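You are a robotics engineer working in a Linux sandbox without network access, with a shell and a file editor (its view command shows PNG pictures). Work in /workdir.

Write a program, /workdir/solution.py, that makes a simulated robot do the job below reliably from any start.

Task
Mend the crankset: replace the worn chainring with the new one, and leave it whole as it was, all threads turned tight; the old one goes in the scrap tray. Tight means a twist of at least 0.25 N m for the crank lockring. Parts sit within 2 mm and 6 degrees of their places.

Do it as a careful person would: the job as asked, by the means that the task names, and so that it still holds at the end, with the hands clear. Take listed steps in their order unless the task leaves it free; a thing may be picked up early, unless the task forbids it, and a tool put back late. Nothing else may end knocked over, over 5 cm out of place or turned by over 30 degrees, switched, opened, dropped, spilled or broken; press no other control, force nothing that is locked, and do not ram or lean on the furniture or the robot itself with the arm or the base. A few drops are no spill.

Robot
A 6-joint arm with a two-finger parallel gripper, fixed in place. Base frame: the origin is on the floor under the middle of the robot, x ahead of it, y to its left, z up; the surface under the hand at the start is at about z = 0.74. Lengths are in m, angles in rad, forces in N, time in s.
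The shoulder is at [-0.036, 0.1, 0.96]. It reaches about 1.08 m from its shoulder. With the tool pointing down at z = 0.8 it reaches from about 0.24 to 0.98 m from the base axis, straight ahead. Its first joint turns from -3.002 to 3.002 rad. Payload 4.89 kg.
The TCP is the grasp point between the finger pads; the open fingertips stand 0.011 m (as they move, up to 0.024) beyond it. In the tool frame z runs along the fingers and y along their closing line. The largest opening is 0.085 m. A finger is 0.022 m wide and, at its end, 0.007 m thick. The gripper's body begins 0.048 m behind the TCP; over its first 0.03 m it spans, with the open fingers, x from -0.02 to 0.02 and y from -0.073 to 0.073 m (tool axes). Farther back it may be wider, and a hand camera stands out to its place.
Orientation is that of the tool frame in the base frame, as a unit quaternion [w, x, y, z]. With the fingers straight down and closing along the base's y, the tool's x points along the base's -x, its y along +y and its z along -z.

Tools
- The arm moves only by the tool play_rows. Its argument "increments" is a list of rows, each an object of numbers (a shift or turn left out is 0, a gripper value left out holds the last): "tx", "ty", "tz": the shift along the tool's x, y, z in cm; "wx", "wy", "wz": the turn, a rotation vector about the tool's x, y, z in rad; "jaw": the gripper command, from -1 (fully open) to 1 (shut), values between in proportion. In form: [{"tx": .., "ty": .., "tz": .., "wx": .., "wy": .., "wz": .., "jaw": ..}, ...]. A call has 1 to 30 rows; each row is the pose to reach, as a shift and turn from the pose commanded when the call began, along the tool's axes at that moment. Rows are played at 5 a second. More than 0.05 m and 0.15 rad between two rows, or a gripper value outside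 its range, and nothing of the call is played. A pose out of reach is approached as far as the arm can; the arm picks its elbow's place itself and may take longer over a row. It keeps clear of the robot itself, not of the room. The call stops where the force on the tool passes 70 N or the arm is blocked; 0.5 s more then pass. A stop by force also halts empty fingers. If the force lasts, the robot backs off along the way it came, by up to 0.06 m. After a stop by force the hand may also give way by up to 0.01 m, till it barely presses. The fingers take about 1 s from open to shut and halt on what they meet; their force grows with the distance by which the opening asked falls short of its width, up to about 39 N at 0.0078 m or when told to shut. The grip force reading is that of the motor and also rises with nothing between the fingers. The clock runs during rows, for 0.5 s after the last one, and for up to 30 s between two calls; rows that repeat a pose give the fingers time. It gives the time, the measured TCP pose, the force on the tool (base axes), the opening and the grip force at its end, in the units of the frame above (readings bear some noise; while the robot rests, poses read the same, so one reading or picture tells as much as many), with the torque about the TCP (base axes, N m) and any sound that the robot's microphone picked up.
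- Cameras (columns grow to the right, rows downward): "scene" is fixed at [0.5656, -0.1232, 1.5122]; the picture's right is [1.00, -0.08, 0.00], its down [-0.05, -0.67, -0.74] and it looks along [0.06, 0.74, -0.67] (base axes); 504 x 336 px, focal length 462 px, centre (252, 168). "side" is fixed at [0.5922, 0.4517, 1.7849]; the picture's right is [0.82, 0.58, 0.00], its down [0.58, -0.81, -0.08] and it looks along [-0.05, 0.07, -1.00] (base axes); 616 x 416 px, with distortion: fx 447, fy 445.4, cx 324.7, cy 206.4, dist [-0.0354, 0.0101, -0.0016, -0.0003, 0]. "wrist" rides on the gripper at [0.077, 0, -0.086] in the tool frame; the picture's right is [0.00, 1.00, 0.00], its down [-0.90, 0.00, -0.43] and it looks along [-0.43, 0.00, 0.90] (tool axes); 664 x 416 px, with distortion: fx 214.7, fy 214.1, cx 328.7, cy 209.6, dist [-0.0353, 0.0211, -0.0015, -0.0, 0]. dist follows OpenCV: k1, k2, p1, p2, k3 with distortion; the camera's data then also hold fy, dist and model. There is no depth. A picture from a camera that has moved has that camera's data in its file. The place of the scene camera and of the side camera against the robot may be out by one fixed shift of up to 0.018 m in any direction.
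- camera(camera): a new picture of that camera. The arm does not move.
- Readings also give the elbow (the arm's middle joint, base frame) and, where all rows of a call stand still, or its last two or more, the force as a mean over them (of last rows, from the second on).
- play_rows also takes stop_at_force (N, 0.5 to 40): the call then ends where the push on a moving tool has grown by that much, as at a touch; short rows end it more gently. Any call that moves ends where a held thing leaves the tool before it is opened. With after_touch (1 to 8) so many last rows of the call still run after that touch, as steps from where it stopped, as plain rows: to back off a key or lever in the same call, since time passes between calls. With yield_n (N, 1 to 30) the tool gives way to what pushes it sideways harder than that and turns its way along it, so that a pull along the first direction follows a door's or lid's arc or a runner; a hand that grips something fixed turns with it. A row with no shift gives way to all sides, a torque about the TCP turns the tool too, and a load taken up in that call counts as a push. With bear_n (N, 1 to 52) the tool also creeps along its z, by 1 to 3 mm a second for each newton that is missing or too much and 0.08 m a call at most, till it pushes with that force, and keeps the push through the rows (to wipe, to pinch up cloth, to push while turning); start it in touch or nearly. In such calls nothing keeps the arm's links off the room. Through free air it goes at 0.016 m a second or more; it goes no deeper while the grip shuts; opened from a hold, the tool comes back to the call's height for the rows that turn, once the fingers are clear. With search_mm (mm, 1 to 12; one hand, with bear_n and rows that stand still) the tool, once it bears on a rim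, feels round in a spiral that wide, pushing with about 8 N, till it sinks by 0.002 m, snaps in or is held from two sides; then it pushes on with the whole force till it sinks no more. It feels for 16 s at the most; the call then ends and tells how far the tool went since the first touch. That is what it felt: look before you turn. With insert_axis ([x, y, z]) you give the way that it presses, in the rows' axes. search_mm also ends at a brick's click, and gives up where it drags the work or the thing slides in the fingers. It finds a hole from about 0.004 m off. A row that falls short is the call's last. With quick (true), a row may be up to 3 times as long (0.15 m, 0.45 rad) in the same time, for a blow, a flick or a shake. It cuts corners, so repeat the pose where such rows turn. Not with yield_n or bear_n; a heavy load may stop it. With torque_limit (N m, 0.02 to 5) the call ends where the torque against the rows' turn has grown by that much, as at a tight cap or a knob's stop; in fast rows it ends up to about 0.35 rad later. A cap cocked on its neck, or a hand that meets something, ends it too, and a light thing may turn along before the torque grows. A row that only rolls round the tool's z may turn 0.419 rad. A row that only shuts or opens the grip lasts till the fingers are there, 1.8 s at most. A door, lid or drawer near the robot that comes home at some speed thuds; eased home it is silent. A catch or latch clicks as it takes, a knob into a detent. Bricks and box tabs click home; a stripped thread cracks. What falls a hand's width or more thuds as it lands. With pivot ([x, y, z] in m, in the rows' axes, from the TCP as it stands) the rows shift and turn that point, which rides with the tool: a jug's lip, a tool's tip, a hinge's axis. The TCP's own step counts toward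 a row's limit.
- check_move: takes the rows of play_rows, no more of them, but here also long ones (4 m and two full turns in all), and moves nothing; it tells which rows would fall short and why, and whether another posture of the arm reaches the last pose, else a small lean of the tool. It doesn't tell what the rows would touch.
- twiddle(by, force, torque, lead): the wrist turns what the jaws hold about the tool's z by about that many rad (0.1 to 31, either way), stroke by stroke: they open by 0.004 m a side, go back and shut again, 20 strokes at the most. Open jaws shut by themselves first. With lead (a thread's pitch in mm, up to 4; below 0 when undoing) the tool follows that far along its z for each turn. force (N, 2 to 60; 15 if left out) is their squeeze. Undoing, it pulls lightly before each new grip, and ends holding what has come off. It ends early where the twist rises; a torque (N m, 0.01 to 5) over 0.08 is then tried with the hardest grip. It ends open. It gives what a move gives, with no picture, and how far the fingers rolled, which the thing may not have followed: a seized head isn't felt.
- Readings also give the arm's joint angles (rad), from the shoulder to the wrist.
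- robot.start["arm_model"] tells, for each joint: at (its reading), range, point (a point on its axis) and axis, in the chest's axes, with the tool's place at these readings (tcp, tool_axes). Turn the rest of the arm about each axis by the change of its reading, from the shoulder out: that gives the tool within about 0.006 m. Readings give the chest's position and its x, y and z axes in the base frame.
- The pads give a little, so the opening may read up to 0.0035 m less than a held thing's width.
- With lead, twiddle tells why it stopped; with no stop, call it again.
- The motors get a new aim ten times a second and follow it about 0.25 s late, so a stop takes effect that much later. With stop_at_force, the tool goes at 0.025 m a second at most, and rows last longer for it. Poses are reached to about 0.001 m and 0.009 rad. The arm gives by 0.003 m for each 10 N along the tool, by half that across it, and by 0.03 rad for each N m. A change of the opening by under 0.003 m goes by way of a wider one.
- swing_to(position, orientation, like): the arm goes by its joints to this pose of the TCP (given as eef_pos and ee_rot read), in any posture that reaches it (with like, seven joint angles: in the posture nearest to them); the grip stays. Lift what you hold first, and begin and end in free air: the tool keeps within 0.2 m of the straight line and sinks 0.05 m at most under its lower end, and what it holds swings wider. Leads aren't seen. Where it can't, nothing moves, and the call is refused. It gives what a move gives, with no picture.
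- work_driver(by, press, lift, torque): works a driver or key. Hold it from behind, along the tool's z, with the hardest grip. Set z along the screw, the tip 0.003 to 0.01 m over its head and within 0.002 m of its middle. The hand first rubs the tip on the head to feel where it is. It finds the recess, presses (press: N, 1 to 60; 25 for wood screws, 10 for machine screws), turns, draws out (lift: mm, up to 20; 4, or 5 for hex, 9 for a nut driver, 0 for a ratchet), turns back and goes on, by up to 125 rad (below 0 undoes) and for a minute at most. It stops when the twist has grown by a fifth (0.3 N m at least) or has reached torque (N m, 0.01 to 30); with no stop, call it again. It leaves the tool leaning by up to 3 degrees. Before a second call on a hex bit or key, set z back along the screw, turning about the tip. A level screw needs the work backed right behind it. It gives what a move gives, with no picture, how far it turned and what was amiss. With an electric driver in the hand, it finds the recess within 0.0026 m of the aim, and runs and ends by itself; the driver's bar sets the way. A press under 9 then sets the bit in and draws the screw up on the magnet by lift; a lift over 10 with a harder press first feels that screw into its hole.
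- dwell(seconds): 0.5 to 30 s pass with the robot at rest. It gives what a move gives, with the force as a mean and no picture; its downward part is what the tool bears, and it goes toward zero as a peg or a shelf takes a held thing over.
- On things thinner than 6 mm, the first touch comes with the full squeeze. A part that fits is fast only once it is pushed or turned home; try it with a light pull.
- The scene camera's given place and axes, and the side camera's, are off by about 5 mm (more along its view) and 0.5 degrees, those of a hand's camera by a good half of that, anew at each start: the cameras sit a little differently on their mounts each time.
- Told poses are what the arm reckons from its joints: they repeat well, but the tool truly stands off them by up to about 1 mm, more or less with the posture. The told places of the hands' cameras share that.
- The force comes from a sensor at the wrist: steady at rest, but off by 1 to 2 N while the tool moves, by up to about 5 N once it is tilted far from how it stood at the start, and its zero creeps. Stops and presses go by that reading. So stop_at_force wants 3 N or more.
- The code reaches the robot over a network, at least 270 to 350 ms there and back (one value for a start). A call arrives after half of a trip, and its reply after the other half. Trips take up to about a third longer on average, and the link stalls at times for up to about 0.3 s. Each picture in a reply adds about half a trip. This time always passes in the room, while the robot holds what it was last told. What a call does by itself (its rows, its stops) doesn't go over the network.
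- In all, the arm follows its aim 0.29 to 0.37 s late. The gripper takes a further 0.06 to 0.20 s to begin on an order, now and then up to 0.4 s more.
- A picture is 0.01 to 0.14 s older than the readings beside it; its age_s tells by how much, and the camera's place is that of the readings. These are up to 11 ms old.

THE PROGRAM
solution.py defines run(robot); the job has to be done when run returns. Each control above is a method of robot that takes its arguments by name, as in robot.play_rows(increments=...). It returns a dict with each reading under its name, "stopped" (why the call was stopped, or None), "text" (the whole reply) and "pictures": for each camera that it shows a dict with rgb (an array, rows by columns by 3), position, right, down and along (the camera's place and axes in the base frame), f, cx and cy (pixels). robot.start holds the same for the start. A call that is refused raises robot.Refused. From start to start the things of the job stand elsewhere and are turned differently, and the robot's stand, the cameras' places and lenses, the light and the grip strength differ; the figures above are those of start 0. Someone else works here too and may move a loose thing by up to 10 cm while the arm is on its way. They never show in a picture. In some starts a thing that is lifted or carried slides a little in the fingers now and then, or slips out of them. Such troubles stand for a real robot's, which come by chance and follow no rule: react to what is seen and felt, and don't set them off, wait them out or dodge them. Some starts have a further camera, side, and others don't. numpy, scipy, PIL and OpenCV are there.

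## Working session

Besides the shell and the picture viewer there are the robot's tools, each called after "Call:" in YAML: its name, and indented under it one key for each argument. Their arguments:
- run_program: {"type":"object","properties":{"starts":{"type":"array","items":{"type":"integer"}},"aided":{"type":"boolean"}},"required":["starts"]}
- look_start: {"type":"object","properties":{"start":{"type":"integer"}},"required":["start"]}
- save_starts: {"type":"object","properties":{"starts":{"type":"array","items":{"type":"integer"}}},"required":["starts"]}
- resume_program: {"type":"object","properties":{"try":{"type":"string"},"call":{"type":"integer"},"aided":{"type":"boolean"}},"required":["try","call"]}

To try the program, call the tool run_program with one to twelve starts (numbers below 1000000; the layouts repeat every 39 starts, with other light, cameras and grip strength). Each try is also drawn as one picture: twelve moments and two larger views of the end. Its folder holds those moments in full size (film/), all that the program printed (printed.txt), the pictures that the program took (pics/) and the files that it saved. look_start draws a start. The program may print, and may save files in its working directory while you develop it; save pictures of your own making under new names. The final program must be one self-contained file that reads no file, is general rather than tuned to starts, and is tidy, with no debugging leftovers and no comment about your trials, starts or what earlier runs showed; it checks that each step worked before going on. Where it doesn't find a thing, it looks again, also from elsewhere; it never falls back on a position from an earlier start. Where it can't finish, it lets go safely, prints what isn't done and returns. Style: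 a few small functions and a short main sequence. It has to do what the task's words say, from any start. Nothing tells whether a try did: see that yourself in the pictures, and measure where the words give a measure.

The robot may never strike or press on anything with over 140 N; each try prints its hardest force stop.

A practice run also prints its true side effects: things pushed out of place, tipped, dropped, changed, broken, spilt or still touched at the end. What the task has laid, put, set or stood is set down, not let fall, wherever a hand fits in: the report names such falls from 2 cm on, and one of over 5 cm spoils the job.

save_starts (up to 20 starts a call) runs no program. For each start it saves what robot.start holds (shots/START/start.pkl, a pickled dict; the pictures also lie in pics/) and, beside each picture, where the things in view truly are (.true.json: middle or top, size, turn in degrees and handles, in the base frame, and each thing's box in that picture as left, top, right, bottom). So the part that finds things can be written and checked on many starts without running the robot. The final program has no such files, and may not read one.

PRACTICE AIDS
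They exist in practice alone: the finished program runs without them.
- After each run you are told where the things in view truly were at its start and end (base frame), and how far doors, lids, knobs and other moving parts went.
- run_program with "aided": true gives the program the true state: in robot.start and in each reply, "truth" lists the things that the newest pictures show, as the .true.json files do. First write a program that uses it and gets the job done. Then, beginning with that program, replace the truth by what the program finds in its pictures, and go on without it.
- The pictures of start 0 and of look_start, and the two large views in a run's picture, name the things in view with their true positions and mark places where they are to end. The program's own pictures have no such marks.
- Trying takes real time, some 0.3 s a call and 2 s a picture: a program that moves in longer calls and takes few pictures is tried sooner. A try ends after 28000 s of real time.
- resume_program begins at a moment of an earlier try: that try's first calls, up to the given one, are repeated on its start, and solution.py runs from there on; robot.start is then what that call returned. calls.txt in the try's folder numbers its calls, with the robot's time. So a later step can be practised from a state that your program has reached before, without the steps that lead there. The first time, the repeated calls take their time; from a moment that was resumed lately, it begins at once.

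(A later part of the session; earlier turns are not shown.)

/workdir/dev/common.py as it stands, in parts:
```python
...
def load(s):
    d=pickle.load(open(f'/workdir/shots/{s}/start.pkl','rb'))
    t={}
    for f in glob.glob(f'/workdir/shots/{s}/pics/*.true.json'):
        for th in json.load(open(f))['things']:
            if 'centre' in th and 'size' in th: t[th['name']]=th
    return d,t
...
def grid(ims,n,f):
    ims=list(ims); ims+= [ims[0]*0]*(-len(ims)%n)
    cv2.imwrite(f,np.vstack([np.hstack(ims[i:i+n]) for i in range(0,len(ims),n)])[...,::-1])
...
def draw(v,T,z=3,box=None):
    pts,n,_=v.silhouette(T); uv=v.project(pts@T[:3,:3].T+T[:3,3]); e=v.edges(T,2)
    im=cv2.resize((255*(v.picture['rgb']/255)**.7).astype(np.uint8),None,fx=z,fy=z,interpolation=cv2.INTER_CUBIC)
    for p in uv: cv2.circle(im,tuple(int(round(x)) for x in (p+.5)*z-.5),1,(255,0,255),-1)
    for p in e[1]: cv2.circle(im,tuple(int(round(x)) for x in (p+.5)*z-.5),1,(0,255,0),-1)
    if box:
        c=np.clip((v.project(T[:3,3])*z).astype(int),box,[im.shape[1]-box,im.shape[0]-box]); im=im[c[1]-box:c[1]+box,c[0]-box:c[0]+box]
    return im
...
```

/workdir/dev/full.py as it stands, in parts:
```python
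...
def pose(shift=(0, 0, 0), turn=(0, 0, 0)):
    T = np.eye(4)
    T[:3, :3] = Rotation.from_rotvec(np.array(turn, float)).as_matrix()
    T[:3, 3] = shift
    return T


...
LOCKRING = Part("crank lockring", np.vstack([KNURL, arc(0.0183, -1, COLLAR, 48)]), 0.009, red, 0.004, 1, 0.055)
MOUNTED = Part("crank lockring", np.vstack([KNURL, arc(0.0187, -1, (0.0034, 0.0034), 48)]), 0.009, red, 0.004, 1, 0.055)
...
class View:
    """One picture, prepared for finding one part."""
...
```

View /workdir/runs/012_start0/film.png

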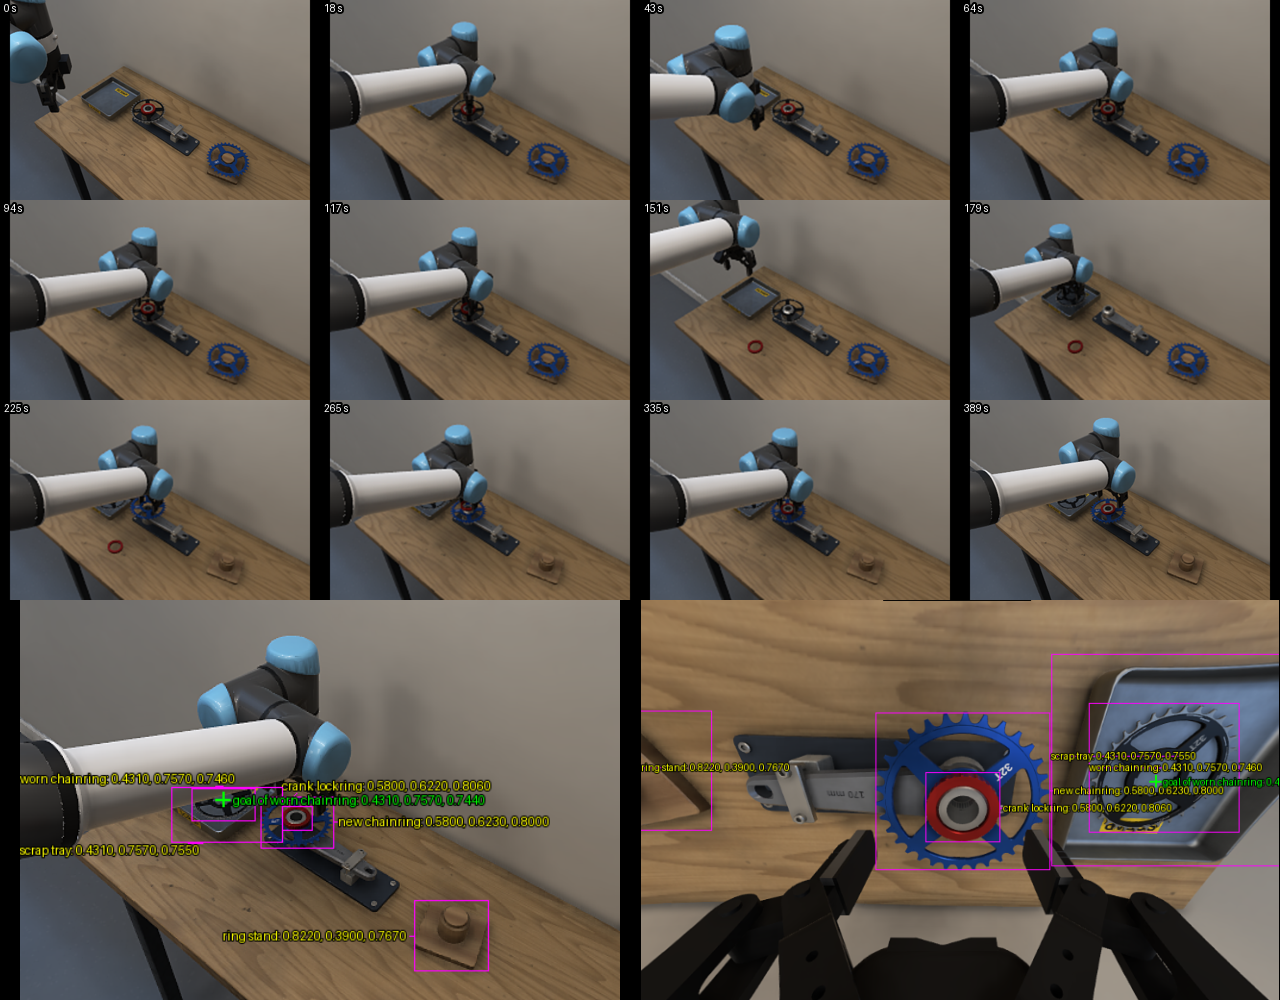

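```bash
cd /workdir; grep -v "search\|shot" runs/012_start22/log.txt | cut -c1-220 | sed -n '58,215p'
```

```text
 108.3    #62 1 {'jaw': -0.55} -> [0.6165, 0.657, 0.8286] F [0.0, -0.2, 0.2] T -0.01 w 0.0664 0.0 j -2.806  
 112.4    #63 15 {'wz': 5.61} -> [0.6164, 0.657, 0.8282] F [0.2, 0.0, 0.3] T -0.02 w 0.0664 0.1 j 2.805  
 113.5    #64 1 {'tz': 0.02} -> [0.6165, 0.6571, 0.8283] F [-0.1, 0.2, 0.3] T -0.02 w 0.0664 0.0 j 2.801  
 115.8    #65 1 {'jaw': 1.0} -> [0.6165, 0.657, 0.8284] F [0.0, 0.1, 0.3] T 0.0 w 0.0543 25.3 j 2.801  
 119.6    #66 14 {'tz': -0.09, 'wz': -5.6} -> [0.6163, 0.6574, 0.8289] F [-0.3, 0.5, 0.4] T -0.03 w 0.0543 25.4 j -2.8  
 121.2    #67 3 {'tz': -0.3} -> [0.6166, 0.6571, 0.8318] F [-0.2, 0.0, -0.6] T -0.02 w 0.0543 25.4 j -2.798  
 121.2 comes_off () = True 
 123.0    #68 4 {'tz': -1.56} -> [0.6164, 0.6571, 0.8476] F [-0.1, 0.2, -0.7] T -0.02 w 0.0543 25.0 j -2.798  
 123.0 see_hold () = None hold <[ 0.1  0.1 17.2] h-0.1 t[ 2.8 -0.3]> <[616.5 657.  830.4] h21.2 t[2.5 1.5]> TRUE [0.615, 0.658, 0.829] 119.0 0
 124.9    #70 1 {'tz': -0.33} -> [0.6165, 0.6571, 0.8505] F [0.1, -0.2, -0.5] T -0.03 w 0.0543 25.4 j -2.798  
 127.2    #71 7 {'wz': 2.8} -> [0.6163, 0.6569, 0.8504] F [0.0, 0.1, 0.0] T 0.0 w 0.0543 25.8 j -0.002  
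 130.0    #72 9 {'tx': 16.4, 'ty': -1.38, 'tz': 0.35, 'wy': 0.05, 'wz': -0.11} -> [0.5006, 0.539, 0.847] F [0.4, 0.2, 0.0] T -0.01 w 0.0543 25.4 j -0.127  
 130.0 see_hold () = None hold <[-1.7  0.  19.9] h-8.7 t[2.  0.1]> <[501.2 539.5 827.1] h-124.3 t[0.2 0.7]> TRUE [0.499, 0.539, 0.829] -35.0 3
 134.7    #74 15 {'tx': -0.2, 'tz': 7.01} -> [0.5, 0.5381, 0.7772] F [0.1, 0.0, -0.2] T 0.0 w 0.0543 25.8 j -0.129  
 134.7 see_hold () = None hold <[-1.6 -0.  19.9] h-8.7 t[ 2.6 -0.3]> <[500.6 538.7 757.2] h-124.3 t[-0.1 -0.5]> TRUE [0.498, 0.538, 0.759] -35.0 2
 136.7    #76 2 {'tx': -0.05, 'ty': 0.02, 'tz': 0.6} -> [0.5006, 0.5387, 0.7711] F [0.1, 0.6, 0.3] T -0.02 w 0.0543 24.9 j -0.127  
 138.6    #77 5 {'tx': -0.02, 'tz': 0.9} -> [0.5003, 0.5386, 0.7634] F [0.3, 0.5, 2.1] T -0.02 w 0.0543 25.4 j -0.127  
 138.6 see_hold () = None hold <[-1.7  0.1 20.2] h-0.1 t[4.6 0.5]> <[500.8 539.3 743.2] h-132.7 t[-1.8 -1.2]> TRUE [0.499, 0.538, 0.745] -35.0 1
 138.6 lower (<[500.6 538.8 745. ] h0.0 t[0. 0.]>, 0.0060) = -0.0018 hold <[-1.7  0.1 20.2] h-0.1 t[4.6 0.5]> <[500.8 539.3 743.2] h-132.7 t[-1.8 -1.2]> TRUE [0.499, 0.538, 0.745] -35.0 1
 140.8    #79 1 {'jaw': -0.53} -> [0.5002, 0.5384, 0.7619] F [0.0, 0.1, 0.4] T -0.01 w 0.0655 0.1 j -0.127  
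 145.2    #80 17 {'tx': 0.38, 'ty': -0.03, 'tz': -8.49} -> [0.5, 0.5385, 0.8468] F [0.3, 0.1, -0.1] T -0.02 w 0.0655 0.1 j -0.127  
 146.8    #81 1 {'jaw': -1.0} -> [0.5, 0.5385, 0.8468] F [0.2, 0.3, -0.2] T -0.01 w 0.0851 0.1 j -0.127  
 148.3    #83 1 {'tx': 2.46, 'ty': 0.07, 'tz': -1.13, 'wy': -0.05} -> [0.4835, 0.5211, 0.8595] F [0.2, 0.2, -0.1] T -0.02 w 0.0851 0.1 j -0.134  
 148.3 confirm (crank lockring, <[500.8 539.1 743.4] h-124.2 t[ 0.1 -0.2]>) = <[502.4 541.1 737.2] h-124.1 t[-5.8 -6.6]> TRUE [0.498, 0.538, 0.744] -35.0 0
 148.3 find (crank lockring) = <[502.4 541.1 737.2] h-124.1 t[-5.8 -6.6]> TRUE [0.498, 0.538, 0.744] -35.0 0
 148.3 remove_lockring () = None 
 151.4    #86 6 {'tx': -19.28, 'ty': -0.44} -> [0.617, 0.6603, 0.8595] F [0.5, 0.3, -0.4] T -0.01 w 0.0851 0.0 j -0.106  
 151.4 confirm (worn chainring, <[616.4 656.9 800.5] h-45.2 t[0. 0.]>) = <[616.6 657.2 800.7] h-45.1 t[ 0.2 -0.2]> TRUE [0.615, 0.658, 0.8] -45.0 0
 151.4 find (worn chainring) = <[616.6 657.2 800.7] h-45.1 t[ 0.2 -0.2]> TRUE [0.615, 0.658, 0.8] -45.0 0
 155.0    #90 6 {'tx': 5.29, 'ty': 18.01, 'tz': -7.57, 'wz': -0.2} -> [0.4497, 0.744, 0.9352] F [0.2, -0.1, 0.0] T -0.01 w 0.0851 0.0 j -0.093  
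 157.2    #93 2 {'tx': -1.73, 'ty': 0.91, 'tz': 3.08, 'wz': -0.02} -> [0.4509, 0.7637, 0.9048] F [0.2, 0.2, -0.1] T -0.01 w 0.0851 0.1 j -0.096  
 157.2 confirm (scrap tray, <[468.3 791.5 772.7] h44.8 t[ 0.1 -0.6]>, 0.0000) = <[468.  791.5 771.9] h44.8 t[ 0.2 -0.4]> TRUE [0.467, 0.792, 0.744] -45.0 None
 157.2 find (scrap tray) = <[468.  791.5 771.9] h44.8 t[ 0.2 -0.4]> TRUE [0.467, 0.792, 0.744] -45.0 None
 160.6    #97 6 {'tx': 0.72, 'ty': -19.7, 'tz': 5.73, 'wz': 0.25} -> [0.6174, 0.6574, 0.8477] F [0.3, -0.2, 0.0] T 0.0 w 0.0851 0.0 j -0.079  
 162.2    #98 1 {'jaw': -0.65} -> [0.6171, 0.6576, 0.8478] F [0.5, 0.4, 0.0] T -0.01 w 0.0703 0.1 j -0.079  
 163.8    #99 3 {'tx': 0.07, 'ty': 0.02, 'tz': 1.28} -> [0.6166, 0.6581, 0.8348] F [-0.2, -0.2, 0.0] T 0.0 w 0.0703 0.0 j -0.079  
 166.9    #101 8 {'tx': 0.05, 'ty': -0.06, 'tz': 2.23} -> [0.6163, 0.6568, 0.8122] F [0.4, 0.1, -0.1] T -0.01 w 0.0703 0.0 j -0.07  
 169.1    #102 1 {'jaw': 1.0} -> [0.6164, 0.6567, 0.8125] F [0.2, 0.1, 0.2] T -0.02 w 0.0599 25.5 j -0.07  
 169.1 pick (worn chainring, <[616.6 657.2 800.7] h-45.1 t[ 0.2 -0.2]>, <[468.  791.5 747.9] h0.0 t[0. 0.]>, 0) = None hold <[-0.2 -0.1 12.1] h-90.1 t[ 0.  -0.2]> <[616.6 656.8 800.4] h-45.2 t[ 0.2 -0.2]> TRUE [0.615, 0.
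 171.9    #103 9 {'ty': 0.02, 'tz': -3.56} -> [0.6165, 0.6566, 0.8476] F [0.4, 0.3, -1.3] T -0.02 w 0.0599 25.4 j -0.07  
 171.9 see_hold () = None hold <[ 0.  -0.  12.2] h-90.1 t[ 0.3 -0.1]> <[616.4 656.6 835.4] h-45.2 t[-0.  -0.3]> TRUE [0.615, 0.658, 0.835] -45.0 0
 175.8    #105 11 {'tx': 1.06, 'ty': 20.03, 'tz': 0.11, 'wz': -0.26} -> [0.4681, 0.7915, 0.848] F [0.4, 0.0, -0.7] T 0.0 w 0.0599 25.6 j -0.094  
 175.8 see_hold () = None hold <[ 0.  -0.  12.2] h-90.0 t[ 0.4 -0.1]> <[468.1 791.4 835.8] h-30.5 t[-0.1 -0.2]> TRUE [0.467, 0.792, 0.835] -30.0 0
 179.4    #107 10 {'tx': -0.03, 'tz': 4.98} -> [0.4685, 0.7916, 0.798] F [0.3, 0.4, -0.5] T 0.0 w 0.0599 25.9 j -0.094  
 179.4 see_hold () = None hold <[-0.  -0.  12.2] h-90.1 t[0.4 0. ]> <[468.5 791.6 785.8] h-30.5 t[-0.  -0.2]> TRUE [0.467, 0.792, 0.785] -30.0 0
 182.8    #110 6 {'tz': 2.2} -> [0.4683, 0.7919, 0.7761] F [0.1, -0.1, -0.2] T -0.02 w 0.0599 25.4 j -0.094  
 185.6    #111 10 {'tz': 1.9} -> [0.4684, 0.792, 0.7636] F [0.1, 0.5, 0.6] T 0.01 w 0.0599 24.9 j -0.094 in row 10: the force on the tool changed by as much  
 185.6 see_hold () = None hold <[ 0. -0. 12.] h-90.0 t[0.4 0. ]> <[468.3 791.9 751.6] h-30.6 t[0.3 0.2]> TRUE [0.467, 0.792, 0.751] -30.0 1
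 185.6 lower (<[468.  791.5 747.9] h0.0 t[0. 0.]>, 0.0160) = 0.0036 hold <[ 0. -0. 12.] h-90.0 t[0.4 0. ]> <[468.3 791.9 751.6] h-30.6 t[0.3 0.2]> TRUE [0.467, 0.792, 0.751] -30.0 1
 188.1    #113 1 {'jaw': -0.65} -> [0.4684, 0.792, 0.7637] F [0.4, 0.5, 0.2] T -0.01 w 0.07 0.0 j -0.094  
 192.4    #114 17 {'tx': 0.1, 'ty': 0.02, 'tz': -8.39} -> [0.4677, 0.7915, 0.8478] F [0.6, -0.2, -0.3] T -0.02 w 0.07 0.1 j -0.093  
 193.9    #115 1 {'jaw': -1.0} -> [0.4677, 0.7916, 0.8477] F [0.6, 0.1, -0.4] T -0.03 w 0.0848 0.1 j -0.093  
 195.6    #117 1 {'tx': 2.11, 'ty': 0.07, 'tz': -1.17} -> [0.4562, 0.7743, 0.859] F [0.5, 0.4, -0.2] T -0.02 w 0.0848 0.1 j -0.094  
 195.6 confirm (worn chainring, <[468.3 791.9 751.4] h-30.4 t[0.3 0.2]>) = <[468.6 792.3 745.8] h-30.6 t[ 0.1 -0.2]> TRUE [0.467, 0.792, 0.746] -30.0 0
 195.6 find (worn chainring) = <[468.6 792.3 745.8] h-30.6 t[ 0.1 -0.2]> TRUE [0.467, 0.792, 0.746] -30.0 0
 197.9    #120 2 {'tx': 1.22, 'ty': -0.02, 'tz': -4.53} -> [0.4499, 0.7632, 0.9042] F [0.5, 0.4, -0.1] T -0.01 w 0.0848 0.1 j -0.096  
 197.9 confirm (scrap tray, <[468.  791.5 771.9] h44.8 t[ 0.2 -0.4]>) = <[468.4 791.4 772. ] h44.7 t[ 0.  -0.5]> TRUE [0.467, 0.792, 0.744] -45.0 None
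 197.9 find (scrap tray) = <[468.4 791.4 772. ] h44.7 t[ 0.  -0.5]> TRUE [0.467, 0.792, 0.744] -45.0 None
 197.9 scrap_worn_chainring () = None 
 204.1    #125 15 {'tx': 9.15, 'ty': -50.84, 'tz': -3.82, 'wx': 0.03, 'wy': -0.1, 'wz': 0.57} -> [0.8406, 0.4249, 0.9438] F [0.6, -0.8, -0.1] T -0.02 w 0.0848 0.1 j -0.126  
 207.4    #130 3 {'tx': -2.73, 'ty': 0.59, 'tz': 7.04, 'wy': -0.1} -> [0.8692, 0.4457, 0.8767] F [-0.3, -0.2, -0.1] T -0.01 w 0.0848 0.0 j -0.115  
 207.4 confirm (new chainring, <[897.3 459.3 790.4] h14.3 t[ 0.2 -0.4]>, 0.0000) = <[897.3 459.  790.6] h-75.7 t[ 0.  -0.1]> TRUE [0.896, 0.46, 0.789] -75.0 0
 207.4 find (new chainring) = <[897.3 459.  790.6] h-75.7 t[ 0.  -0.1]> TRUE [0.896, 0.46, 0.789] -75.0 0
 207.4 on_splines (<[897.3 459.  790.6] h-75.7 t[ 0.  -0.1]>) = False 
 210.7    #136 2 {'tx': -2.19, 'ty': -0.05, 'tz': 3.45, 'wx': 0.04, 'wz': 0.22} -> [0.8938, 0.4583, 0.8475] F [0.0, -0.4, -0.1] T -0.01 w 0.0848 0.1 j 0.113  
 212.4    #137 1 {'jaw': -0.65} -> [0.8938, 0.4583, 0.8476] F [0.1, -0.3, 0.4] T -0.01 w 0.07 0.2 j 0.113  
 214.3    #138 5 {'tx': 0.43, 'tz': 2.26} -> [0.8953, 0.4585, 0.8242] F [-0.2, -0.1, 0.0] T 0.01 w 0.07 0.1 j 0.113  
 217.3    #140 8 {'tx': 0.52, 'ty': 0.02, 'tz': 2.23} -> [0.8949, 0.4587, 0.8013] F [0.2, -0.3, 0.2] T 0.0 w 0.07 0.0 j 0.112  
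 219.6    #141 1 {'jaw': 1.0} -> [0.8949, 0.4587, 0.8017] F [0.2, 0.3, 0.5] T -0.01 w 0.0599 25.9 j 0.113  
 219.6 pick (new chainring, <[897.3 459.  790.6] h-75.7 t[ 0.  -0.1]>, <[616.4 656.9 800.5] h-45.2 t[0. 0.]>, 0) = None hold <[ 0.5 -0.2 12.3] h-90.0 t[-12.    0.2]> <[896.9 459.1 789.6] h-75.5 t[ 0.  -0.1]> TRUE [0.896,
 222.9    #142 12 {'tx': -0.96, 'ty': 0.02, 'tz': -4.51} -> [0.8947, 0.4587, 0.8472] F [0.3, 0.0, -0.8] T -0.01 w 0.0599 25.7 j 0.113  
 222.9 see_hold () = None hold <[ 0.6 -0.1 12. ] h-90.6 t[-12.   -0.7]> <[896.5 459.2 835.3] h-74.8 t[ 0.2 -1. ]> TRUE [0.896, 0.461, 0.835] -75.0 0
 226.2    #144 18 {'tx': 21.7, 'ty': 26.07, 'tz': -4.51, 'wx': -0.09, 'wz': -0.51} -> [0.7864, 0.5356, 0.8482] F [-0.9, 0.5, -0.1] T -0.04 w 0.0157 1.3 j 0.038 in row 9: the held thing left the tool; the commande 
 226.2 SETBACK #144 the new chainring is not in the fingers
 232.4    #145 30 {'tx': 1.96, 'ty': 0.05, 'tz': 8.75} -> [0.7869, 0.5337, 0.7742] F [0.3, 0.3, 0.9] T -0.01 w 0.0 20.6 j 0.037 in row 27: the force on the tool changed by as much  
 234.6    #146 1 {'jaw': -0.65} -> [0.7863, 0.5345, 0.774] F [0.2, -0.5, -0.1] T -0.01 w 0.0703 0.1 j 0.038  
 238.6    #147 15 {'tx': -1.59, 'ty': -0.04, 'tz': -7.15} -> [0.7869, 0.5343, 0.8474] F [0.1, -0.7, 0.1] T 0.0 w 0.0703 0.0 j 0.037  
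 240.2    #148 1 {'jaw': -1.0} -> [0.7869, 0.5343, 0.8475] F [0.1, -0.2, -0.1] T -0.01 w 0.0851 0.0 j 0.037  
 242.2    #151 2 {'tx': -2.0, 'ty': 0.44, 'tz': -1.64, 'wx': -0.03, 'wy': 0.11, 'wz': -0.14} -> [0.7989, 0.5456, 0.8681] F [0.2, 0.0, -0.3] T -0.02 w 0.0851 0.1 j -0.11  
 242.2 confirm (new chainring, <[788.3 536.4 836.3] h-63.5 t[-0.4 -0.6]>) = None TRUE [0.839, 0.489, 0.772] -79.0 28
 244.7    #154 3 {'tx': 2.3, 'ty': -0.04, 'tz': -6.95, 'wy': 0.11} -> [0.775, 0.5278, 0.9349] F [0.3, -0.3, 0.1] T -0.02 w 0.0851 0.0 j -0.112  
 247.6    #158 3 {'tx': -0.8, 'ty': -6.68, 'tz': 6.7, 'wy': -0.11, 'wz': 0.07} -> [0.8189, 0.4768, 0.8674] F [0.6, -0.3, 0.0] T -0.01 w 0.0851 0.1 j -0.119  
 247.6 confirm (new chainring, <[840.6 488.8 774.3] h17.7 t[-24.2  11.5]>, 0.0000) = <[840.  488.4 774.2] h-79.2 t[-24.   11.8]> TRUE [0.839, 0.489, 0.772] -79.0 28
 247.6 find (new chainring) = <[840.  488.4 774.2] h-79.2 t[-24.   11.8]> TRUE [0.839, 0.489, 0.772] -79.0 28
 247.6 on_splines (<[840.  488.4 774.2] h-79.2 t[-24.   11.8]>) = False 
 250.7    #162 5 {'tx': -1.3, 'ty': 1.25, 'tz': 2.16, 'wx': 0.38, 'wy': -0.22, 'wz': 0.25} -> [0.8254, 0.4964, 0.8475] F [-1.0, -0.6, 0.0] T 0.06 w 0.0851 0.0 j 0.227  
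 252.3    #163 1 {'jaw': -0.65} -> [0.8256, 0.4961, 0.8475] F [-0.9, -0.7, 0.7] T 0.05 w 0.0703 0.1 j 0.227  
 255.1    #164 9 {'tx': 1.53, 'ty': 1.26, 'tz': 3.82} -> [0.826, 0.4947, 0.8042] F [-0.4, -0.6, 0.3] T 0.04 w 0.0703 0.2 j 0.225  
 258.2    #166 8 {'tx': 0.05, 'tz': 2.26} -> [0.835, 0.4901, 0.7843] F [-0.8, -0.4, 0.2] T 0.05 w 0.0703 0.1 j 0.215  
 260.4    #167 1 {'jaw': 1.0} -> [0.8349, 0.4902, 0.7844] F [-0.7, -0.9, 0.7] T 0.07 w 0.0599 25.1 j 0.215  
 260.4 pick (new chainring, <[840.  488.4 774.2] h-79.2 t[-24.   11.8]>, <[616.4 656.9 800.5] h-45.2 t[0. 0.]>, 0) = None hold <[ 0.1  0.3 12.3] h-90.0 t[ 0.1 -0.1]> <[839.9 487.9 773.4] h-79.2 t[-24.   11.8]> TRUE [0.83
 266.2    #168 24 {'tx': -3.38, 'ty': -2.88, 'tz': -8.41} -> [0.8353, 0.491, 0.8788] F [-0.3, -0.5, -0.5] T 0.03 w 0.0599 26.4 j 0.215  
 266.2 see_hold () = None hold <[ 0.2 -0.1 12.6] h-89.7 t[0.  0.5]> <[840.4 488.2 867.7] h-79.7 t[-24.   12.4]> TRUE [0.84, 0.489, 0.867] -79.0 28
 270.6    #170 14 {'tx': 15.85, 'ty': 20.43, 'tz': -9.79, 'wx': -0.42, 'wy': 0.28, 'wz': -0.53} -> [0.6156, 0.6566, 0.8468] F [0.6, -0.2, -0.5] T -0.01 w 0.0599 25.3 j -0.079  
 270.6 see_hold () = None hold <[ 0.2  0.1 12.5] h-89.8 t[-0.4  0.2]> <[615.3 656.6 834.3] h-45.1 t[0.7 0.1]> TRUE [0.615, 0.657, 0.833] -45.0 0
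 272.9    #172 3 {'tx': -0.09, 'ty': -0.07, 'tz': 1.38} -> [0.6171, 0.6562, 0.8336] F [0.5, -0.4, -0.6] T -0.01 w 0.0599 25.7 j -0.079  
 272.9 see_hold () = None hold <[ 0.2  0.1 12.6] h-89.6 t[-0.3  0.4]> <[617.  656.2 821. ] h-45.3 t[-0.3  0. ]> TRUE [0.616, 0.657, 0.82] -45.0 1
 274.9    #174 2 {'ty': 0.03, 'tz': 0.42} -> [0.6166, 0.6566, 0.8294] F [0.5, 0.0, -0.6] T 0.0 w 0.0599 25.3 j -0.077  
 278.0    #175 10 {'tz': 1.91} -> [0.6168, 0.6568, 0.8134] F [0.4, -0.5, 0.3] T -0.01 w 0.0599 25.7 j -0.077 in row 10: the force on the tool changed by as much  
 278.0 see_hold () = None hold <[ 0.3  0.  12.4] h-89.6 t[-0.8  0.7]> <[616.6 656.7 801. ] h-45.4 t[-0.1  0.6]> TRUE [0.616, 0.658, 0.8] -45.0 0
 278.0 lower (<[616.4 656.9 800.5] h-45.2 t[0. 0.]>, 0.0160) = 0.0005 hold <[ 0.3  0.  12.4] h-89.6 t[-0.8  0.7]> <[616.6 656.7 801. ] h-45.4 t[-0.1  0.6]> TRUE [0.616, 0.658, 0.8] -45.0 0
 280.3    #177 1 {'jaw': -0.65} -> [0.6168, 0.6567, 0.8134] F [0.8, -0.1, 0.0] T -0.01 w 0.07 0.2 j -0.08  
 282.7    #178 7 {'tx': -0.03, 'tz': -3.41} -> [0.6169, 0.6567, 0.8471] F [0.4, 0.0, -0.2] T -0.01 w 0.07 0.2 j -0.08  
 284.3    #179 1 {'jaw': -1.0} -> [0.617, 0.6567, 0.8472] F [0.4, -0.4, 0.1] T -0.01 w 0.0848 0.1 j -0.08  
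 285.8    #181 1 {'tx': -0.3, 'ty': 0.12, 'tz': -1.22, 'wz': -0.03} -> [0.6185, 0.6596, 0.8599] F [0.3, -0.1, 0.0] T -0.02 w 0.0848 0.0 j -0.103  
 285.8 confirm (new chainring, <[616.6 656.8 800.8] h-45.3 t[-0.2  0.1]>) = <[616.9 657.2 801.4] h-45.1 t[-0.   0.3]> TRUE [0.616, 0.658, 0.8] -45.0 0
 285.8 find (new chainring) = <[616.9 657.2 801.4] h-45.1 t[-0.   0.3]> TRUE [0.616, 0.658, 0.8] -45.0 0
 285.8 on_splines (<[616.9 657.2 801.4] h-45.1 t[-0.   0.3]>) = True 
 285.8 fit_new_chainring () = None 
 288.8    #184 6 {'tx': 19.37, 'ty': 0.39, 'tz': 0.02} -> [0.4825, 0.5206, 0.8602] F [0.1, -0.2, -0.1] T -0.02 w 0.0848 0.0 j -0.136  
 288.8 confirm (crank lockring, <[502.4 541.1 737.2] h-124.1 t[-5.8 -6.6]>) = <[502.7 540.7 737.7] h-124.1 t[-5.5 -5.2]> TRUE [0.498, 0.538, 0.744] -35.0 0
 288.8 find (crank lockring) = <[502.7 540.7 737.7] h-124.1 t[-5.5 -5.2]> TRUE [0.498, 0.538, 0.744] -35.0 0
 291.9    #189 2 {'tx': -2.24, 'ty': -0.07, 'tz': 1.27, 'wy': -0.13} -> [0.4988, 0.5367, 0.8472] F [0.3, -0.4, 0.0] T -0.01 w 0.0848 0.0 j -0.136  
 293.5    #190 1 {'jaw': -0.53} -> [0.4986, 0.5368, 0.8473] F [0.4, -0.2, -0.2] T -0.01 w 0.0647 0.1 j -0.136  
 297.1    #191 13 {'tx': 0.86, 'ty': 0.06, 'tz': 6.38} -> [0.4987, 0.537, 0.7831] F [0.7, -0.2, 0.3] T 0.0 w 0.0647 0.1 j -0.136  
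 300.0    #193 7 {'tx': 0.05, 'ty': 0.02, 'tz': 1.99} -> [0.4993, 0.5384, 0.7634] F [0.5, 0.0, 0.2] T 0.0 w 0.0647 0.1 j -0.127  
 302.2    #194 1 {'jaw': 1.0} -> [0.4992, 0.5384, 0.7635] F [0.2, -0.3, 0.0] T 0.0 w 0.0543 25.1 j -0.127  
 302.2 pick (crank lockring, <[502.7 540.7 737.7] h-124.1 t[-5.5 -5.2]>, <[616.4 656.9 811. ] h-45.2 t[0. 0.]>, 0) = None hold <[-0.3 -0.5 24.1] h-8.9 t[-0.1 -0.1]> <[502.1 540.5 739.7] h-124.1 t[-5.5 -5.2]> TRUE [0.498,
 308.0    #195 24 {'tx': -1.24, 'ty': -0.09, 'tz': -9.23} -> [0.4997, 0.5383, 0.8562] F [0.6, 0.1, 0.0] T -0.01 w 0.0543 25.1 j -0.127  
 308.0 see_hold () = None hold <[ 1.   0.  20.1] h-8.9 t[-4.8 -0.1]> <[501.  539.4 836.1] h-124.2 t[-2.3 -1.8]> TRUE [0.499, 0.539, 0.837] -35.0 0
 311.4    #197 9 {'tx': -16.29, 'ty': -0.41, 'tz': 3.1, 'wy': 0.05} -> [0.6157, 0.6558, 0.8475] F [0.6, -0.2, -0.6] T -0.01 w 0.0543 25.5 j -0.106  
 311.4 see_hold () = None hold <[ 0.6  0.1 21.1] h-9.1 t[-4.6 -0.6]> <[616.7 656.8 826.4] h-124.1 t[-0.3 -0.8]> TRUE [0.614, 0.656, 0.829] -35.0 2
 313.2    #199 1 {'ty': 0.04, 'tz': 0.14} -> [0.6157, 0.6559, 0.8463] F [1.0, -0.4, -0.5] T -0.01 w 0.0543 25.6 j -0.106  
 313.2 see_hold () = None hold <[ 0.8  0.  20.9] h-9.1 t[-4.6 -0.6]> <[616.3 656.4 825.4] h-124.1 t[0.3 0.2]> TRUE [0.614, 0.656, 0.827] -35.0 3
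 315.4    #201 2 {'tx': 0.02, 'ty': 0.02, 'tz': 0.53} -> [0.6156, 0.6571, 0.8407] F [0.3, -0.3, 0.0] T -0.01 w 0.0543 25.8 j -0.105  
 317.8    #202 6 {'tx': 0.11, 'tz': 1.19} -> [0.6169, 0.6574, 0.8297] F [1.3, 0.5, -2.9] T -0.02 w 0.0543 25.1 j -0.105 in row 6: the force on the tool changed by as much a 
 317.8 see_hold () = None hold <[ 0.8  0.2 20.2] h-0.5 t[-3. -0.]> <[617.4 657.9 809.5] h-132.7 t[-1.3 -0.7]> TRUE [0.615, 0.657, 0.812] -35.0 0
 317.8 lower (<[616.4 656.9 811. ] h-45.2 t[0. 0.]>, 0.0090) = -0.0015 hold <[ 0.8  0.2 20.2] h-0.5 t[-3. -0.]> <[617.4 657.9 809.5] h-132.7 t[-1.3 -0.7]> TRUE [0.615, 0.657, 0.812] -35.0 0
 320.1    #204 1 {'jaw': -0.53} -> [0.6162, 0.6565, 0.8313] F [0.7, 0.2, 0.0] T -0.01 w 0.0655 0.0 j -0.106  
 321.9    #205 4 {'tx': -0.14, 'ty': -0.02, 'tz': -1.77} -> [0.616, 0.6561, 0.8492] F [0.5, -0.5, -0.5] T -0.01 w 0.0655 0.1 j -0.106  
 323.4    #206 1 {'jaw': -1.0} -> [0.6161, 0.6561, 0.849] F [0.8, -0.6, -0.4] T 0.0 w 0.0851 0.0 j -0.106  
 325.0    #208 1 {'tx': -1.0, 'ty': 0.09, 'tz': -0.97, 'wy': 0.07} -> [0.6217, 0.664, 0.8595] F [0.5, -0.5, -0.1] T -0.01 w 0.0851 0.2 j -0.105  
 325.0 confirm (crank lockring, <[617.5 657.9 808.8] h-124.1 t[0.2 0.1]>) = <[618.3 658.1 806.1] h-123.9 t[-8.2 -7.9]> TRUE [0.615, 0.657, 0.81] -35.0 0
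 325.0 find (crank lockring) = <[618.3 658.1 806.1] h-123.9 t[-8.2 -7.9]> TRUE [0.615, 0.657, 0.81] -35.0 0
 325.0 start_lockring () = None 
 327.8    #211 1 {'jaw': -0.55} -> [0.6216, 0.6641, 0.8596] F [0.5, -0.2, -0.3] T -0.01 w 0.0664 0.2 j -0.105  
 328.9    #212 1 {'tx': 0.86, 'ty': -0.09, 'tz': 1.2} -> [0.6162, 0.6569, 0.8477] F [1.1, -0.5, 0.0] T -0.01 w 0.0664 0.1 j -0.106  
 331.4    #213 7 {'wz': -2.69} -> [0.6161, 0.6574, 0.8478] F [0.4, 0.2, -0.2] T -0.01 w 0.0664 0.0 j -2.798  
 333.8    #214 7 {'tz': 1.88} -> [0.6167, 0.6574, 0.8286] F [0.3, 0.4, 0.2] T 0.0 w 0.0664 0.0 j -2.798  
 335.3    #215 1 {'jaw': -0.21} -> [0.6168, 0.6573, 0.8286] F [0.7, -0.5, 0.4] T 0.0 w 0.0549 8.0 j -2.796  
 336.5    #216 1 {'tz': 0.1} -> [0.6168, 0.6573, 0.8286] F [0.2, -0.3, 2.4] T -0.01 w 0.0549 8.3 j -2.796  
 342.1    #217 19 {'tz': 0.09, 'wz': 5.6} -> [0.6165, 0.6571, 0.8273] F [0.8, 0.1, 0.0] T 0.05 w 0.0549 7.5 j 2.801  
 343.5    #218 1 {'jaw': -0.55} -> [0.6165, 0.6571, 0.8273] F [0.2, -0.2, 0.2] T -0.01 w 0.0664 0.0 j 2.8  
 347.2    #219 14 {'wz': -5.6} -> [0.6163, 0.6571, 0.8269] F [0.1, 0.0, -0.2] T 0.0 w 0.0664 0.0 j -2.8  
 348.4    #220 1 {'tx': -0.02, 'ty': 0.02, 'tz': -0.11} -> [0.6163, 0.657, 0.8281] F [0.2, -0.6, -0.3] T -0.01 w 0.0664 0.2 j -2.796  
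 350.0    #221 1 {'jaw': -0.21} -> [0.6163, 0.657, 0.8281] F [0.1, -0.2, 0.0] T -0.01 w 0.0549 6.8 j -2.796  
 351.1    #222 1 {'tz': 0.1} -> [0.6163, 0.657, 0.8281] F [-0.1, -0.5, 2.0] T -0.01 w 0.0549 7.4 j -2.796  
 355.9    #223 19 {'tz': 0.09, 'wz': 5.6} -> [0.6164, 0.6567, 0.8265] F [0.7, 0.1, 2.7] T 0.02 w 0.0549 7.5 j 2.806  
 357.3    #224 1 {'jaw': -0.55} -> [0.6163, 0.6569, 0.8258] F [0.2, -0.4, 0.0] T 0.01 w 0.0664 0.0 j 2.803  
 361.2    #225 15 {'wz': -5.6} -> [0.6165, 0.6569, 0.8259] F [0.5, 0.1, -0.2] T -0.01 w 0.0664 0.1 j -2.803  
 362.4    #226 1 {'tz': -0.09} -> [0.6165, 0.6566, 0.8267] F [0.4, -0.1, -0.1] T -0.01 w 0.0664 0.1 j -2.801  
 364.1    #227 1 {'jaw': -0.21} -> [0.6164, 0.6568, 0.8267] F [0.6, 0.3, 0.0] T 0.0 w 0.0549 7.9 j -2.803  
 365.2    #228 1 {'tz': 0.1} -> [0.6164, 0.6568, 0.8267] F [-0.1, -0.1, 2.2] T 0.0 w 0.0549 8.1 j -2.803  
 370.4    #229 19 {'tz': 0.09, 'wz': 5.6} -> [0.6166, 0.6566, 0.8259] F [0.8, -0.1, 2.6] T 0.03 w 0.0549 7.4 j 2.8  
 372.4    #230 1 {'jaw': -0.55} -> [0.6166, 0.6569, 0.8248] F [0.5, -0.4, 0.2] T -0.01 w 0.0664 0.0 j 2.8  
 376.2    #231 14 {'wz': -5.6} -> [0.6167, 0.6569, 0.8248] F [0.7, 0.1, -0.2] T -0.01 w 0.0664 0.0 j -2.805  
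 377.4    #232 1 {'tz': -0.11} -> [0.6167, 0.6566, 0.8261] F [0.4, -0.2, -0.1] T -0.01 w 0.0664 0.0 j -2.801  
 379.0    #233 1 {'jaw': -0.21} -> [0.6166, 0.6569, 0.8261] F [-0.1, 0.3, 0.9] T -0.04 w 0.0549 8.2 j -2.801  
```

```bash
cd /workdir; grep -v "search\|shot" runs/012_start22/log.txt | cut -c1-220 | sed -n '215,275p'; grep -v "search\|shot" runs/012_start22/log.txt | cut -c1-220 | sed -n '14,40p'
```

```text
 379.0    #233 1 {'jaw': -0.21} -> [0.6166, 0.6569, 0.8261] F [-0.1, 0.3, 0.9] T -0.04 w 0.0549 8.2 j -2.801  
 380.2    #234 1 {'tz': 0.1} -> [0.6166, 0.6569, 0.8261] F [0.2, 0.5, 2.4] T 0.01 w 0.0549 8.3 j -2.801  
 384.9    #235 19 {'tz': 0.09, 'wz': 5.6} -> [0.6164, 0.6568, 0.8246] F [0.7, 0.2, 0.3] T -0.01 w 0.0549 7.2 j 2.798  
 386.3    #236 1 {'jaw': -0.55} -> [0.6164, 0.6568, 0.8246] F [0.4, 0.0, 0.3] T 0.0 w 0.0664 0.0 j 2.796  
 390.2    #237 14 {'wz': -5.6} -> [0.6164, 0.6568, 0.8238] F [0.4, -0.1, 0.0] T 0.01 w 0.0664 0.0 j -2.798  
 391.4    #238 1 {'tz': -0.15} -> [0.6164, 0.6567, 0.8259] F [0.4, -0.2, 0.3] T -0.02 w 0.0664 0.1 j -2.796  
 392.9    #239 1 {'jaw': -0.21} -> [0.6164, 0.6568, 0.826] F [-0.1, 0.3, 0.4] T -0.03 w 0.0549 7.0 j -2.796  
 394.0    #240 1 {'tz': 0.1} -> [0.6164, 0.6568, 0.826] F [0.2, -0.1, 2.8] T -0.03 w 0.0549 7.3 j -2.796  
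 397.5    #241 19 {'tz': 0.09, 'wz': 5.6} -> [0.6157, 0.6568, 0.8238] F [0.7, 0.1, -0.1] T -0.1 w 0.0549 8.8 j 0.653 in row 14: the torque grew by the amount asked; the  
 399.1    #242 1 {'jaw': -0.55} -> [0.6159, 0.6568, 0.825] F [0.5, -0.1, 0.0] T 0.0 w 0.0664 0.1 j 0.628  
 401.0    #243 5 {'wz': -1.63} -> [0.6159, 0.6567, 0.8248] F [0.7, -0.6, 0.1] T -0.01 w 0.0664 0.2 j -1.005  
 402.2    #244 1 {'ty': -0.07, 'tz': -0.04} -> [0.6165, 0.6576, 0.8249] F [0.4, -0.1, 0.0] T -0.01 w 0.0664 0.1 j -1.002  
 404.4    #245 1 {'jaw': 1.0} -> [0.6164, 0.6575, 0.8252] F [-2.6, 0.5, 1.0] T -0.02 w 0.0549 25.6 j -1.004  
 405.6    #246 1 {} -> [0.6164, 0.6575, 0.8252] F [-2.4, 0.4, 0.7] T 0.27 w 0.0549 26.2 j -0.995  
 406.8    #247 1 {} -> [0.6164, 0.6574, 0.8252] F [-2.3, 1.1, -0.1] T 0.28 w 0.0549 25.4 j -0.988  
 407.9    #248 1 {} -> [0.6164, 0.6574, 0.8252] F [-2.2, 1.4, 0.3] T 0.31 w 0.0549 25.3 j -0.97  
 409.1    #249 1 {} -> [0.6164, 0.6574, 0.8252] F [-2.6, 0.6, 0.5] T 0.34 w 0.0549 25.3 j -0.955  
 410.4    #250 1 {} -> [0.6164, 0.6574, 0.8252] F [-2.0, 1.5, 0.4] T 0.25 w 0.0549 25.7 j -0.937  
 411.6    #251 1 {} -> [0.6165, 0.6574, 0.8252] F [-0.6, -0.5, 0.5] T 0.35 w 0.0549 25.0 j -0.923  
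 412.7    #252 1 {} -> [0.6165, 0.6574, 0.8252] F [-3.0, 0.5, 0.4] T 0.37 w 0.0549 25.3 j -0.906  
 414.0    #253 1 {} -> [0.6165, 0.6574, 0.8252] F [0.9, 0.4, 0.1] T 0.38 w 0.0549 25.7 j -0.895  
 415.2    #254 1 {} -> [0.6165, 0.6574, 0.8252] F [-0.4, -0.6, 0.9] T 0.39 w 0.0549 25.5 j -0.878  
 416.4    #255 1 {} -> [0.6165, 0.6574, 0.8252] F [0.0, -0.7, 0.0] T 0.36 w 0.0549 25.6 j -0.862  
 417.6    #256 1 {} -> [0.6165, 0.6574, 0.8252] F [0.2, -0.7, 0.1] T 0.39 w 0.0549 25.9 j -0.853  
 418.7    #257 1 {} -> [0.6165, 0.6574, 0.8252] F [1.1, 0.4, -0.1] T 0.35 w 0.0549 25.6 j -0.838  
 420.0    #258 1 {} -> [0.6165, 0.6574, 0.8252] F [-0.5, -1.0, 0.9] T 0.46 w 0.0549 25.7 j -0.824  
 421.3    #259 1 {'jaw': -0.55} -> [0.6166, 0.6574, 0.8252] F [0.4, -0.2, 0.1] T -0.01 w 0.0655 0.1 j -0.805  
 423.3    #260 5 {'tz': -2.3} -> [0.6163, 0.6573, 0.8477] F [0.2, -0.4, 0.1] T -0.02 w 0.0655 0.1 j -0.805  
 424.9    #261 1 {'jaw': -1.0} -> [0.6164, 0.6574, 0.8477] F [-0.1, -0.2, -0.3] T -0.02 w 0.0851 0.0 j -0.805  
 424.9 tighten () = None 
 427.5    #263 6 {'tx': -0.24, 'ty': 0.07, 'tz': -1.2, 'wz': 0.69} -> [0.6155, 0.6595, 0.8604] F [0.3, -0.2, -0.2] T -0.02 w 0.0851 0.0 j -0.112  
 427.5 confirm (MOUNTED, <[612.6 654.8 806.5] h0.0 t[-1.3  0.7]>) = <[617.5 658.3 804.5] h0.1 t[-0.4 -0.8]> TRUE [0.615, 0.658, 0.806] -67.0 0
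 427.5 find (MOUNTED) = <[617.5 658.3 804.5] h0.1 t[-0.4 -0.8]> TRUE [0.615, 0.658, 0.806] -67.0 0
 427.5 SETBACK #264 the crankset does not look whole
 429.1    #265 1 {} -> [0.6156, 0.6594, 0.86] F [-0.1, 0.0, 0.3] T -0.01 w 0.0851 0.0 j -0.113  
 430.4    #266 1 {'jaw': -1.0} -> [0.6156, 0.6594, 0.86] F [0.2, -0.2, -0.2] T -0.01 w 0.0851 0.1 j -0.113  
 430.4 seat <[616.4 656.9 800.5] h-45.2 t[0. 0.]> cpu 8
  26.3    #22 4 {'wz': 1.25} -> [0.6128, 0.6548, 0.8468] F [-0.1, -0.2, 0.3] T -0.02 w 0.0851 0.2 j 2.498  
  27.6    #23 1 {} -> [0.6128, 0.6548, 0.8468] F [0.1, -0.4, 0.1] T -0.01 w 0.0851 0.1 j 2.494  
  27.6 calibrate (<[ 76.3   0.6 -86.8] h89.9 t[-24.6  -0.1]>, <[612.6 654.9 800. ] h44.9 t[0. 0.]>) = (0.7625, <[ 73.6  -1.  -86. ] h89.9 t[-25.1   0. ]>, <[616.4 656.9 800.5] h44.8 t[0. 0.]>) 
  30.4    #25 1 {'jaw': 0.11} -> [0.6128, 0.6548, 0.8468] F [0.2, -0.3, 0.0] T -0.02 w 0.0381 0.0 j 2.494  
  31.8    #26 2 {'tx': 0.27, 'ty': 0.33, 'tz': 0.07} -> [0.6166, 0.6567, 0.8457] F [0.2, -0.6, 0.0] T -0.01 w 0.0381 0.1 j 2.494  
  35.8    #27 27 {'tz': 2.67} -> [0.6166, 0.6572, 0.8343] F [-0.1, 0.6, 0.9] T 0.0 w 0.0381 0.0 j 2.501 in row 16: the force on the tool changed by as much  
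  35.8 survey () = None 
  37.8    #29 3 {'tz': -1.32} -> [0.6167, 0.657, 0.8473] F [0.2, 0.1, -0.3] T -0.02 w 0.0381 0.0 j 2.501  
  40.1    #30 7 {'wz': -2.5} -> [0.6165, 0.6569, 0.8473] F [-0.4, 0.0, 0.3] T -0.02 w 0.0381 0.1 j 0.0  
  42.2    #31 6 {'tx': 19.27, 'ty': -1.98, 'tz': -6.68, 'wz': -0.11} -> [0.4836, 0.5163, 0.9142] F [0.0, 0.3, 0.2] T -0.01 w 0.0381 0.1 j -0.136  
  42.2 free_spot () = <[500.6 538.8 745. ] h0.0 t[0. 0.]> 
  44.3    #33 1 {'jaw': -0.55} -> [0.4832, 0.5163, 0.9149] F [0.3, 0.1, 0.0] T -0.01 w 0.0661 0.0 j -0.136  
  46.4    #34 6 {'tx': -19.33, 'ty': -0.06, 'tz': 6.69} -> [0.6157, 0.6569, 0.8472] F [0.3, 0.2, -0.1] T -0.02 w 0.0661 0.1 j -0.105  
  49.1    #35 8 {'wz': 2.9} -> [0.6161, 0.657, 0.8476] F [0.3, 0.1, -0.3] T -0.01 w 0.0661 0.0 j 2.8  
  51.7    #36 8 {'tx': 0.04, 'ty': 0.07, 'tz': 2.3} -> [0.6172, 0.6567, 0.8245] F [-0.2, 0.3, 0.1] T -0.01 w 0.0661 0.1 j 2.796  
  53.9    #37 1 {'jaw': 1.0} -> [0.6166, 0.6571, 0.8251] F [-0.5, 0.6, 0.6] T -0.05 w 0.0549 25.3 j 2.794  
  57.6    #38 14 {'tz': -0.09, 'wz': -5.6} -> [0.6165, 0.6571, 0.8257] F [0.1, 0.6, 0.2] T -0.05 w 0.0549 25.6 j -2.803  
  59.2    #39 3 {'tz': -0.3} -> [0.6165, 0.6571, 0.8257] F [0.3, 0.4, -4.8] T 0.01 w 0.0549 25.6 j -2.803  
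  60.3    #40 1 {'tz': 0.3} -> [0.6165, 0.6571, 0.8257] F [-0.7, -0.2, 0.2] T 0.02 w 0.0549 26.0 j -2.803  
  60.3 comes_off () = False 
  61.9    #41 1 {'jaw': -0.55} -> [0.6165, 0.6571, 0.8257] F [0.2, 0.5, -0.2] T -0.02 w 0.0664 0.0 j -2.803  
  65.9    #42 15 {'wz': 5.6} -> [0.6168, 0.6569, 0.8256] F [-0.2, 0.2, 0.6] T -0.01 w 0.0664 0.1 j 2.805  
  67.1    #43 1 {'ty': -0.03} -> [0.6167, 0.6569, 0.8254] F [-0.3, 0.2, 0.5] T -0.02 w 0.0664 0.0 j 2.801  
  69.5    #44 1 {'jaw': 1.0} -> [0.6165, 0.657, 0.8255] F [0.7, 0.3, -0.2] T -0.06 w 0.0549 25.4 j 2.801  
  73.2    #45 14 {'tz': -0.09, 'wz': -5.6} -> [0.6165, 0.6568, 0.8266] F [0.1, -0.1, 0.5] T -0.06 w 0.0549 25.0 j -2.8  
  74.8    #46 3 {'tz': -0.3} -> [0.6165, 0.6569, 0.8266] F [0.5, -0.4, -7.1] T -0.02 w 0.0549 25.3 j -2.8  
  76.0    #47 1 {'tz': 0.3} -> [0.6165, 0.6568, 0.8267] F [-1.6, -1.4, -0.1] T -0.06 w 0.0549 25.0 j -2.8  
```

```bash
cd /workdir/dev; cat > t6.py <<'E'
from full import *; from common import *
ims=[]
for run,ids in (('012_start0',(10,11,12,34,35,36,37,40,41,43)),('012_start22',())):
    S=pickle.load(open(f'../runs/{run}/shots.pkl','rb'))
    for i in ids:
        s=S[i]; t=[x for x in s['truth'] if 'lockring' in x['name']][0]; print(i,s['by'],t)
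        v=View(s['pic'],s['tool']@s['mount'],MOUNTED if i==43 else LOCKRING)
        ims.append(draw(v,pose(t['centre']),4,250))
grid(ims,4,'/tmp/a.png')
E
python3 t6.py
```

```text
10 ['view', 'see_hold', 'f', 'carry'] {'name': 'crank lockring', 'centre': [0.58, 0.622, 0.83], 'size': [0.055, 0.055, 0.009], 'yaw': 120.0, 'tilt': 0, 'foot_top_z': [0.825, 0.834]}
11 ['view', 'see_hold', 'f', 'carry'] {'name': 'crank lockring', 'centre': [0.476, 0.496, 0.824], 'size': [0.055, 0.055, 0.009], 'yaw': -35.0, 'tilt': 3, 'foot_top_z': [0.818, 0.83]}
12 ['view', 'look_at', 'confirm', 'f'] {'name': 'crank lockring', 'centre': [0.455, 0.505, 0.744], 'size': [0.055, 0.055, 0.009], 'yaw': -38.0, 'tilt': 0, 'foot_top_z': [0.74, 0.749]}
34 ['view', 'look_at', 'confirm', 'f'] {'name': 'crank lockring', 'centre': [0.455, 0.505, 0.744], 'size': [0.055, 0.055, 0.009], 'yaw': -38.0, 'tilt': 0, 'foot_top_z': [0.74, 0.749]}
35 ['view', 'on_thread', 'bring', 'start_lockring'] {'name': 'crank lockring', 'centre': [0.455, 0.505, 0.744], 'size': [0.055, 0.055, 0.009], 'yaw': -38.0, 'tilt': 0, 'foot_top_z': [0.74, 0.749]}
36 ['view', 'pick', 'f', 'bring'] {'name': 'crank lockring', 'centre': [0.455, 0.505, 0.744], 'size': [0.055, 0.055, 0.009], 'yaw': -38.0, 'tilt': 0, 'foot_top_z': [0.74, 0.749]}
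37 ['view', 'see_hold', 'f', 'carry'] {'name': 'crank lockring', 'centre': [0.455, 0.506, 0.836], 'size': [0.055, 0.055, 0.009], 'yaw': -38.0, 'tilt': 0, 'foot_top_z': [0.832, 0.841]}
40 ['view', 'see_hold', 'f', 'lower'] {'name': 'crank lockring', 'centre': [0.58, 0.622, 0.811], 'size': [0.055, 0.055, 0.009], 'yaw': -39.0, 'tilt': 0, 'foot_top_z': [0.806, 0.815]}
41 ['view', 'look_at', 'confirm', 'f'] {'name': 'crank lockring', 'centre': [0.579, 0.622, 0.81], 'size': [0.055, 0.055, 0.009], 'yaw': -38.0, 'tilt': 0, 'foot_top_z': [0.806, 0.815]}
43 ['view', 'look_at', 'confirm', 'f'] {'name': 'crank lockring', 'centre': [0.58, 0.622, 0.806], 'size': [0.055, 0.055, 0.009], 'yaw': -70.0, 'tilt': 0, 'foot_top_z': [0.802, 0.811]}
```

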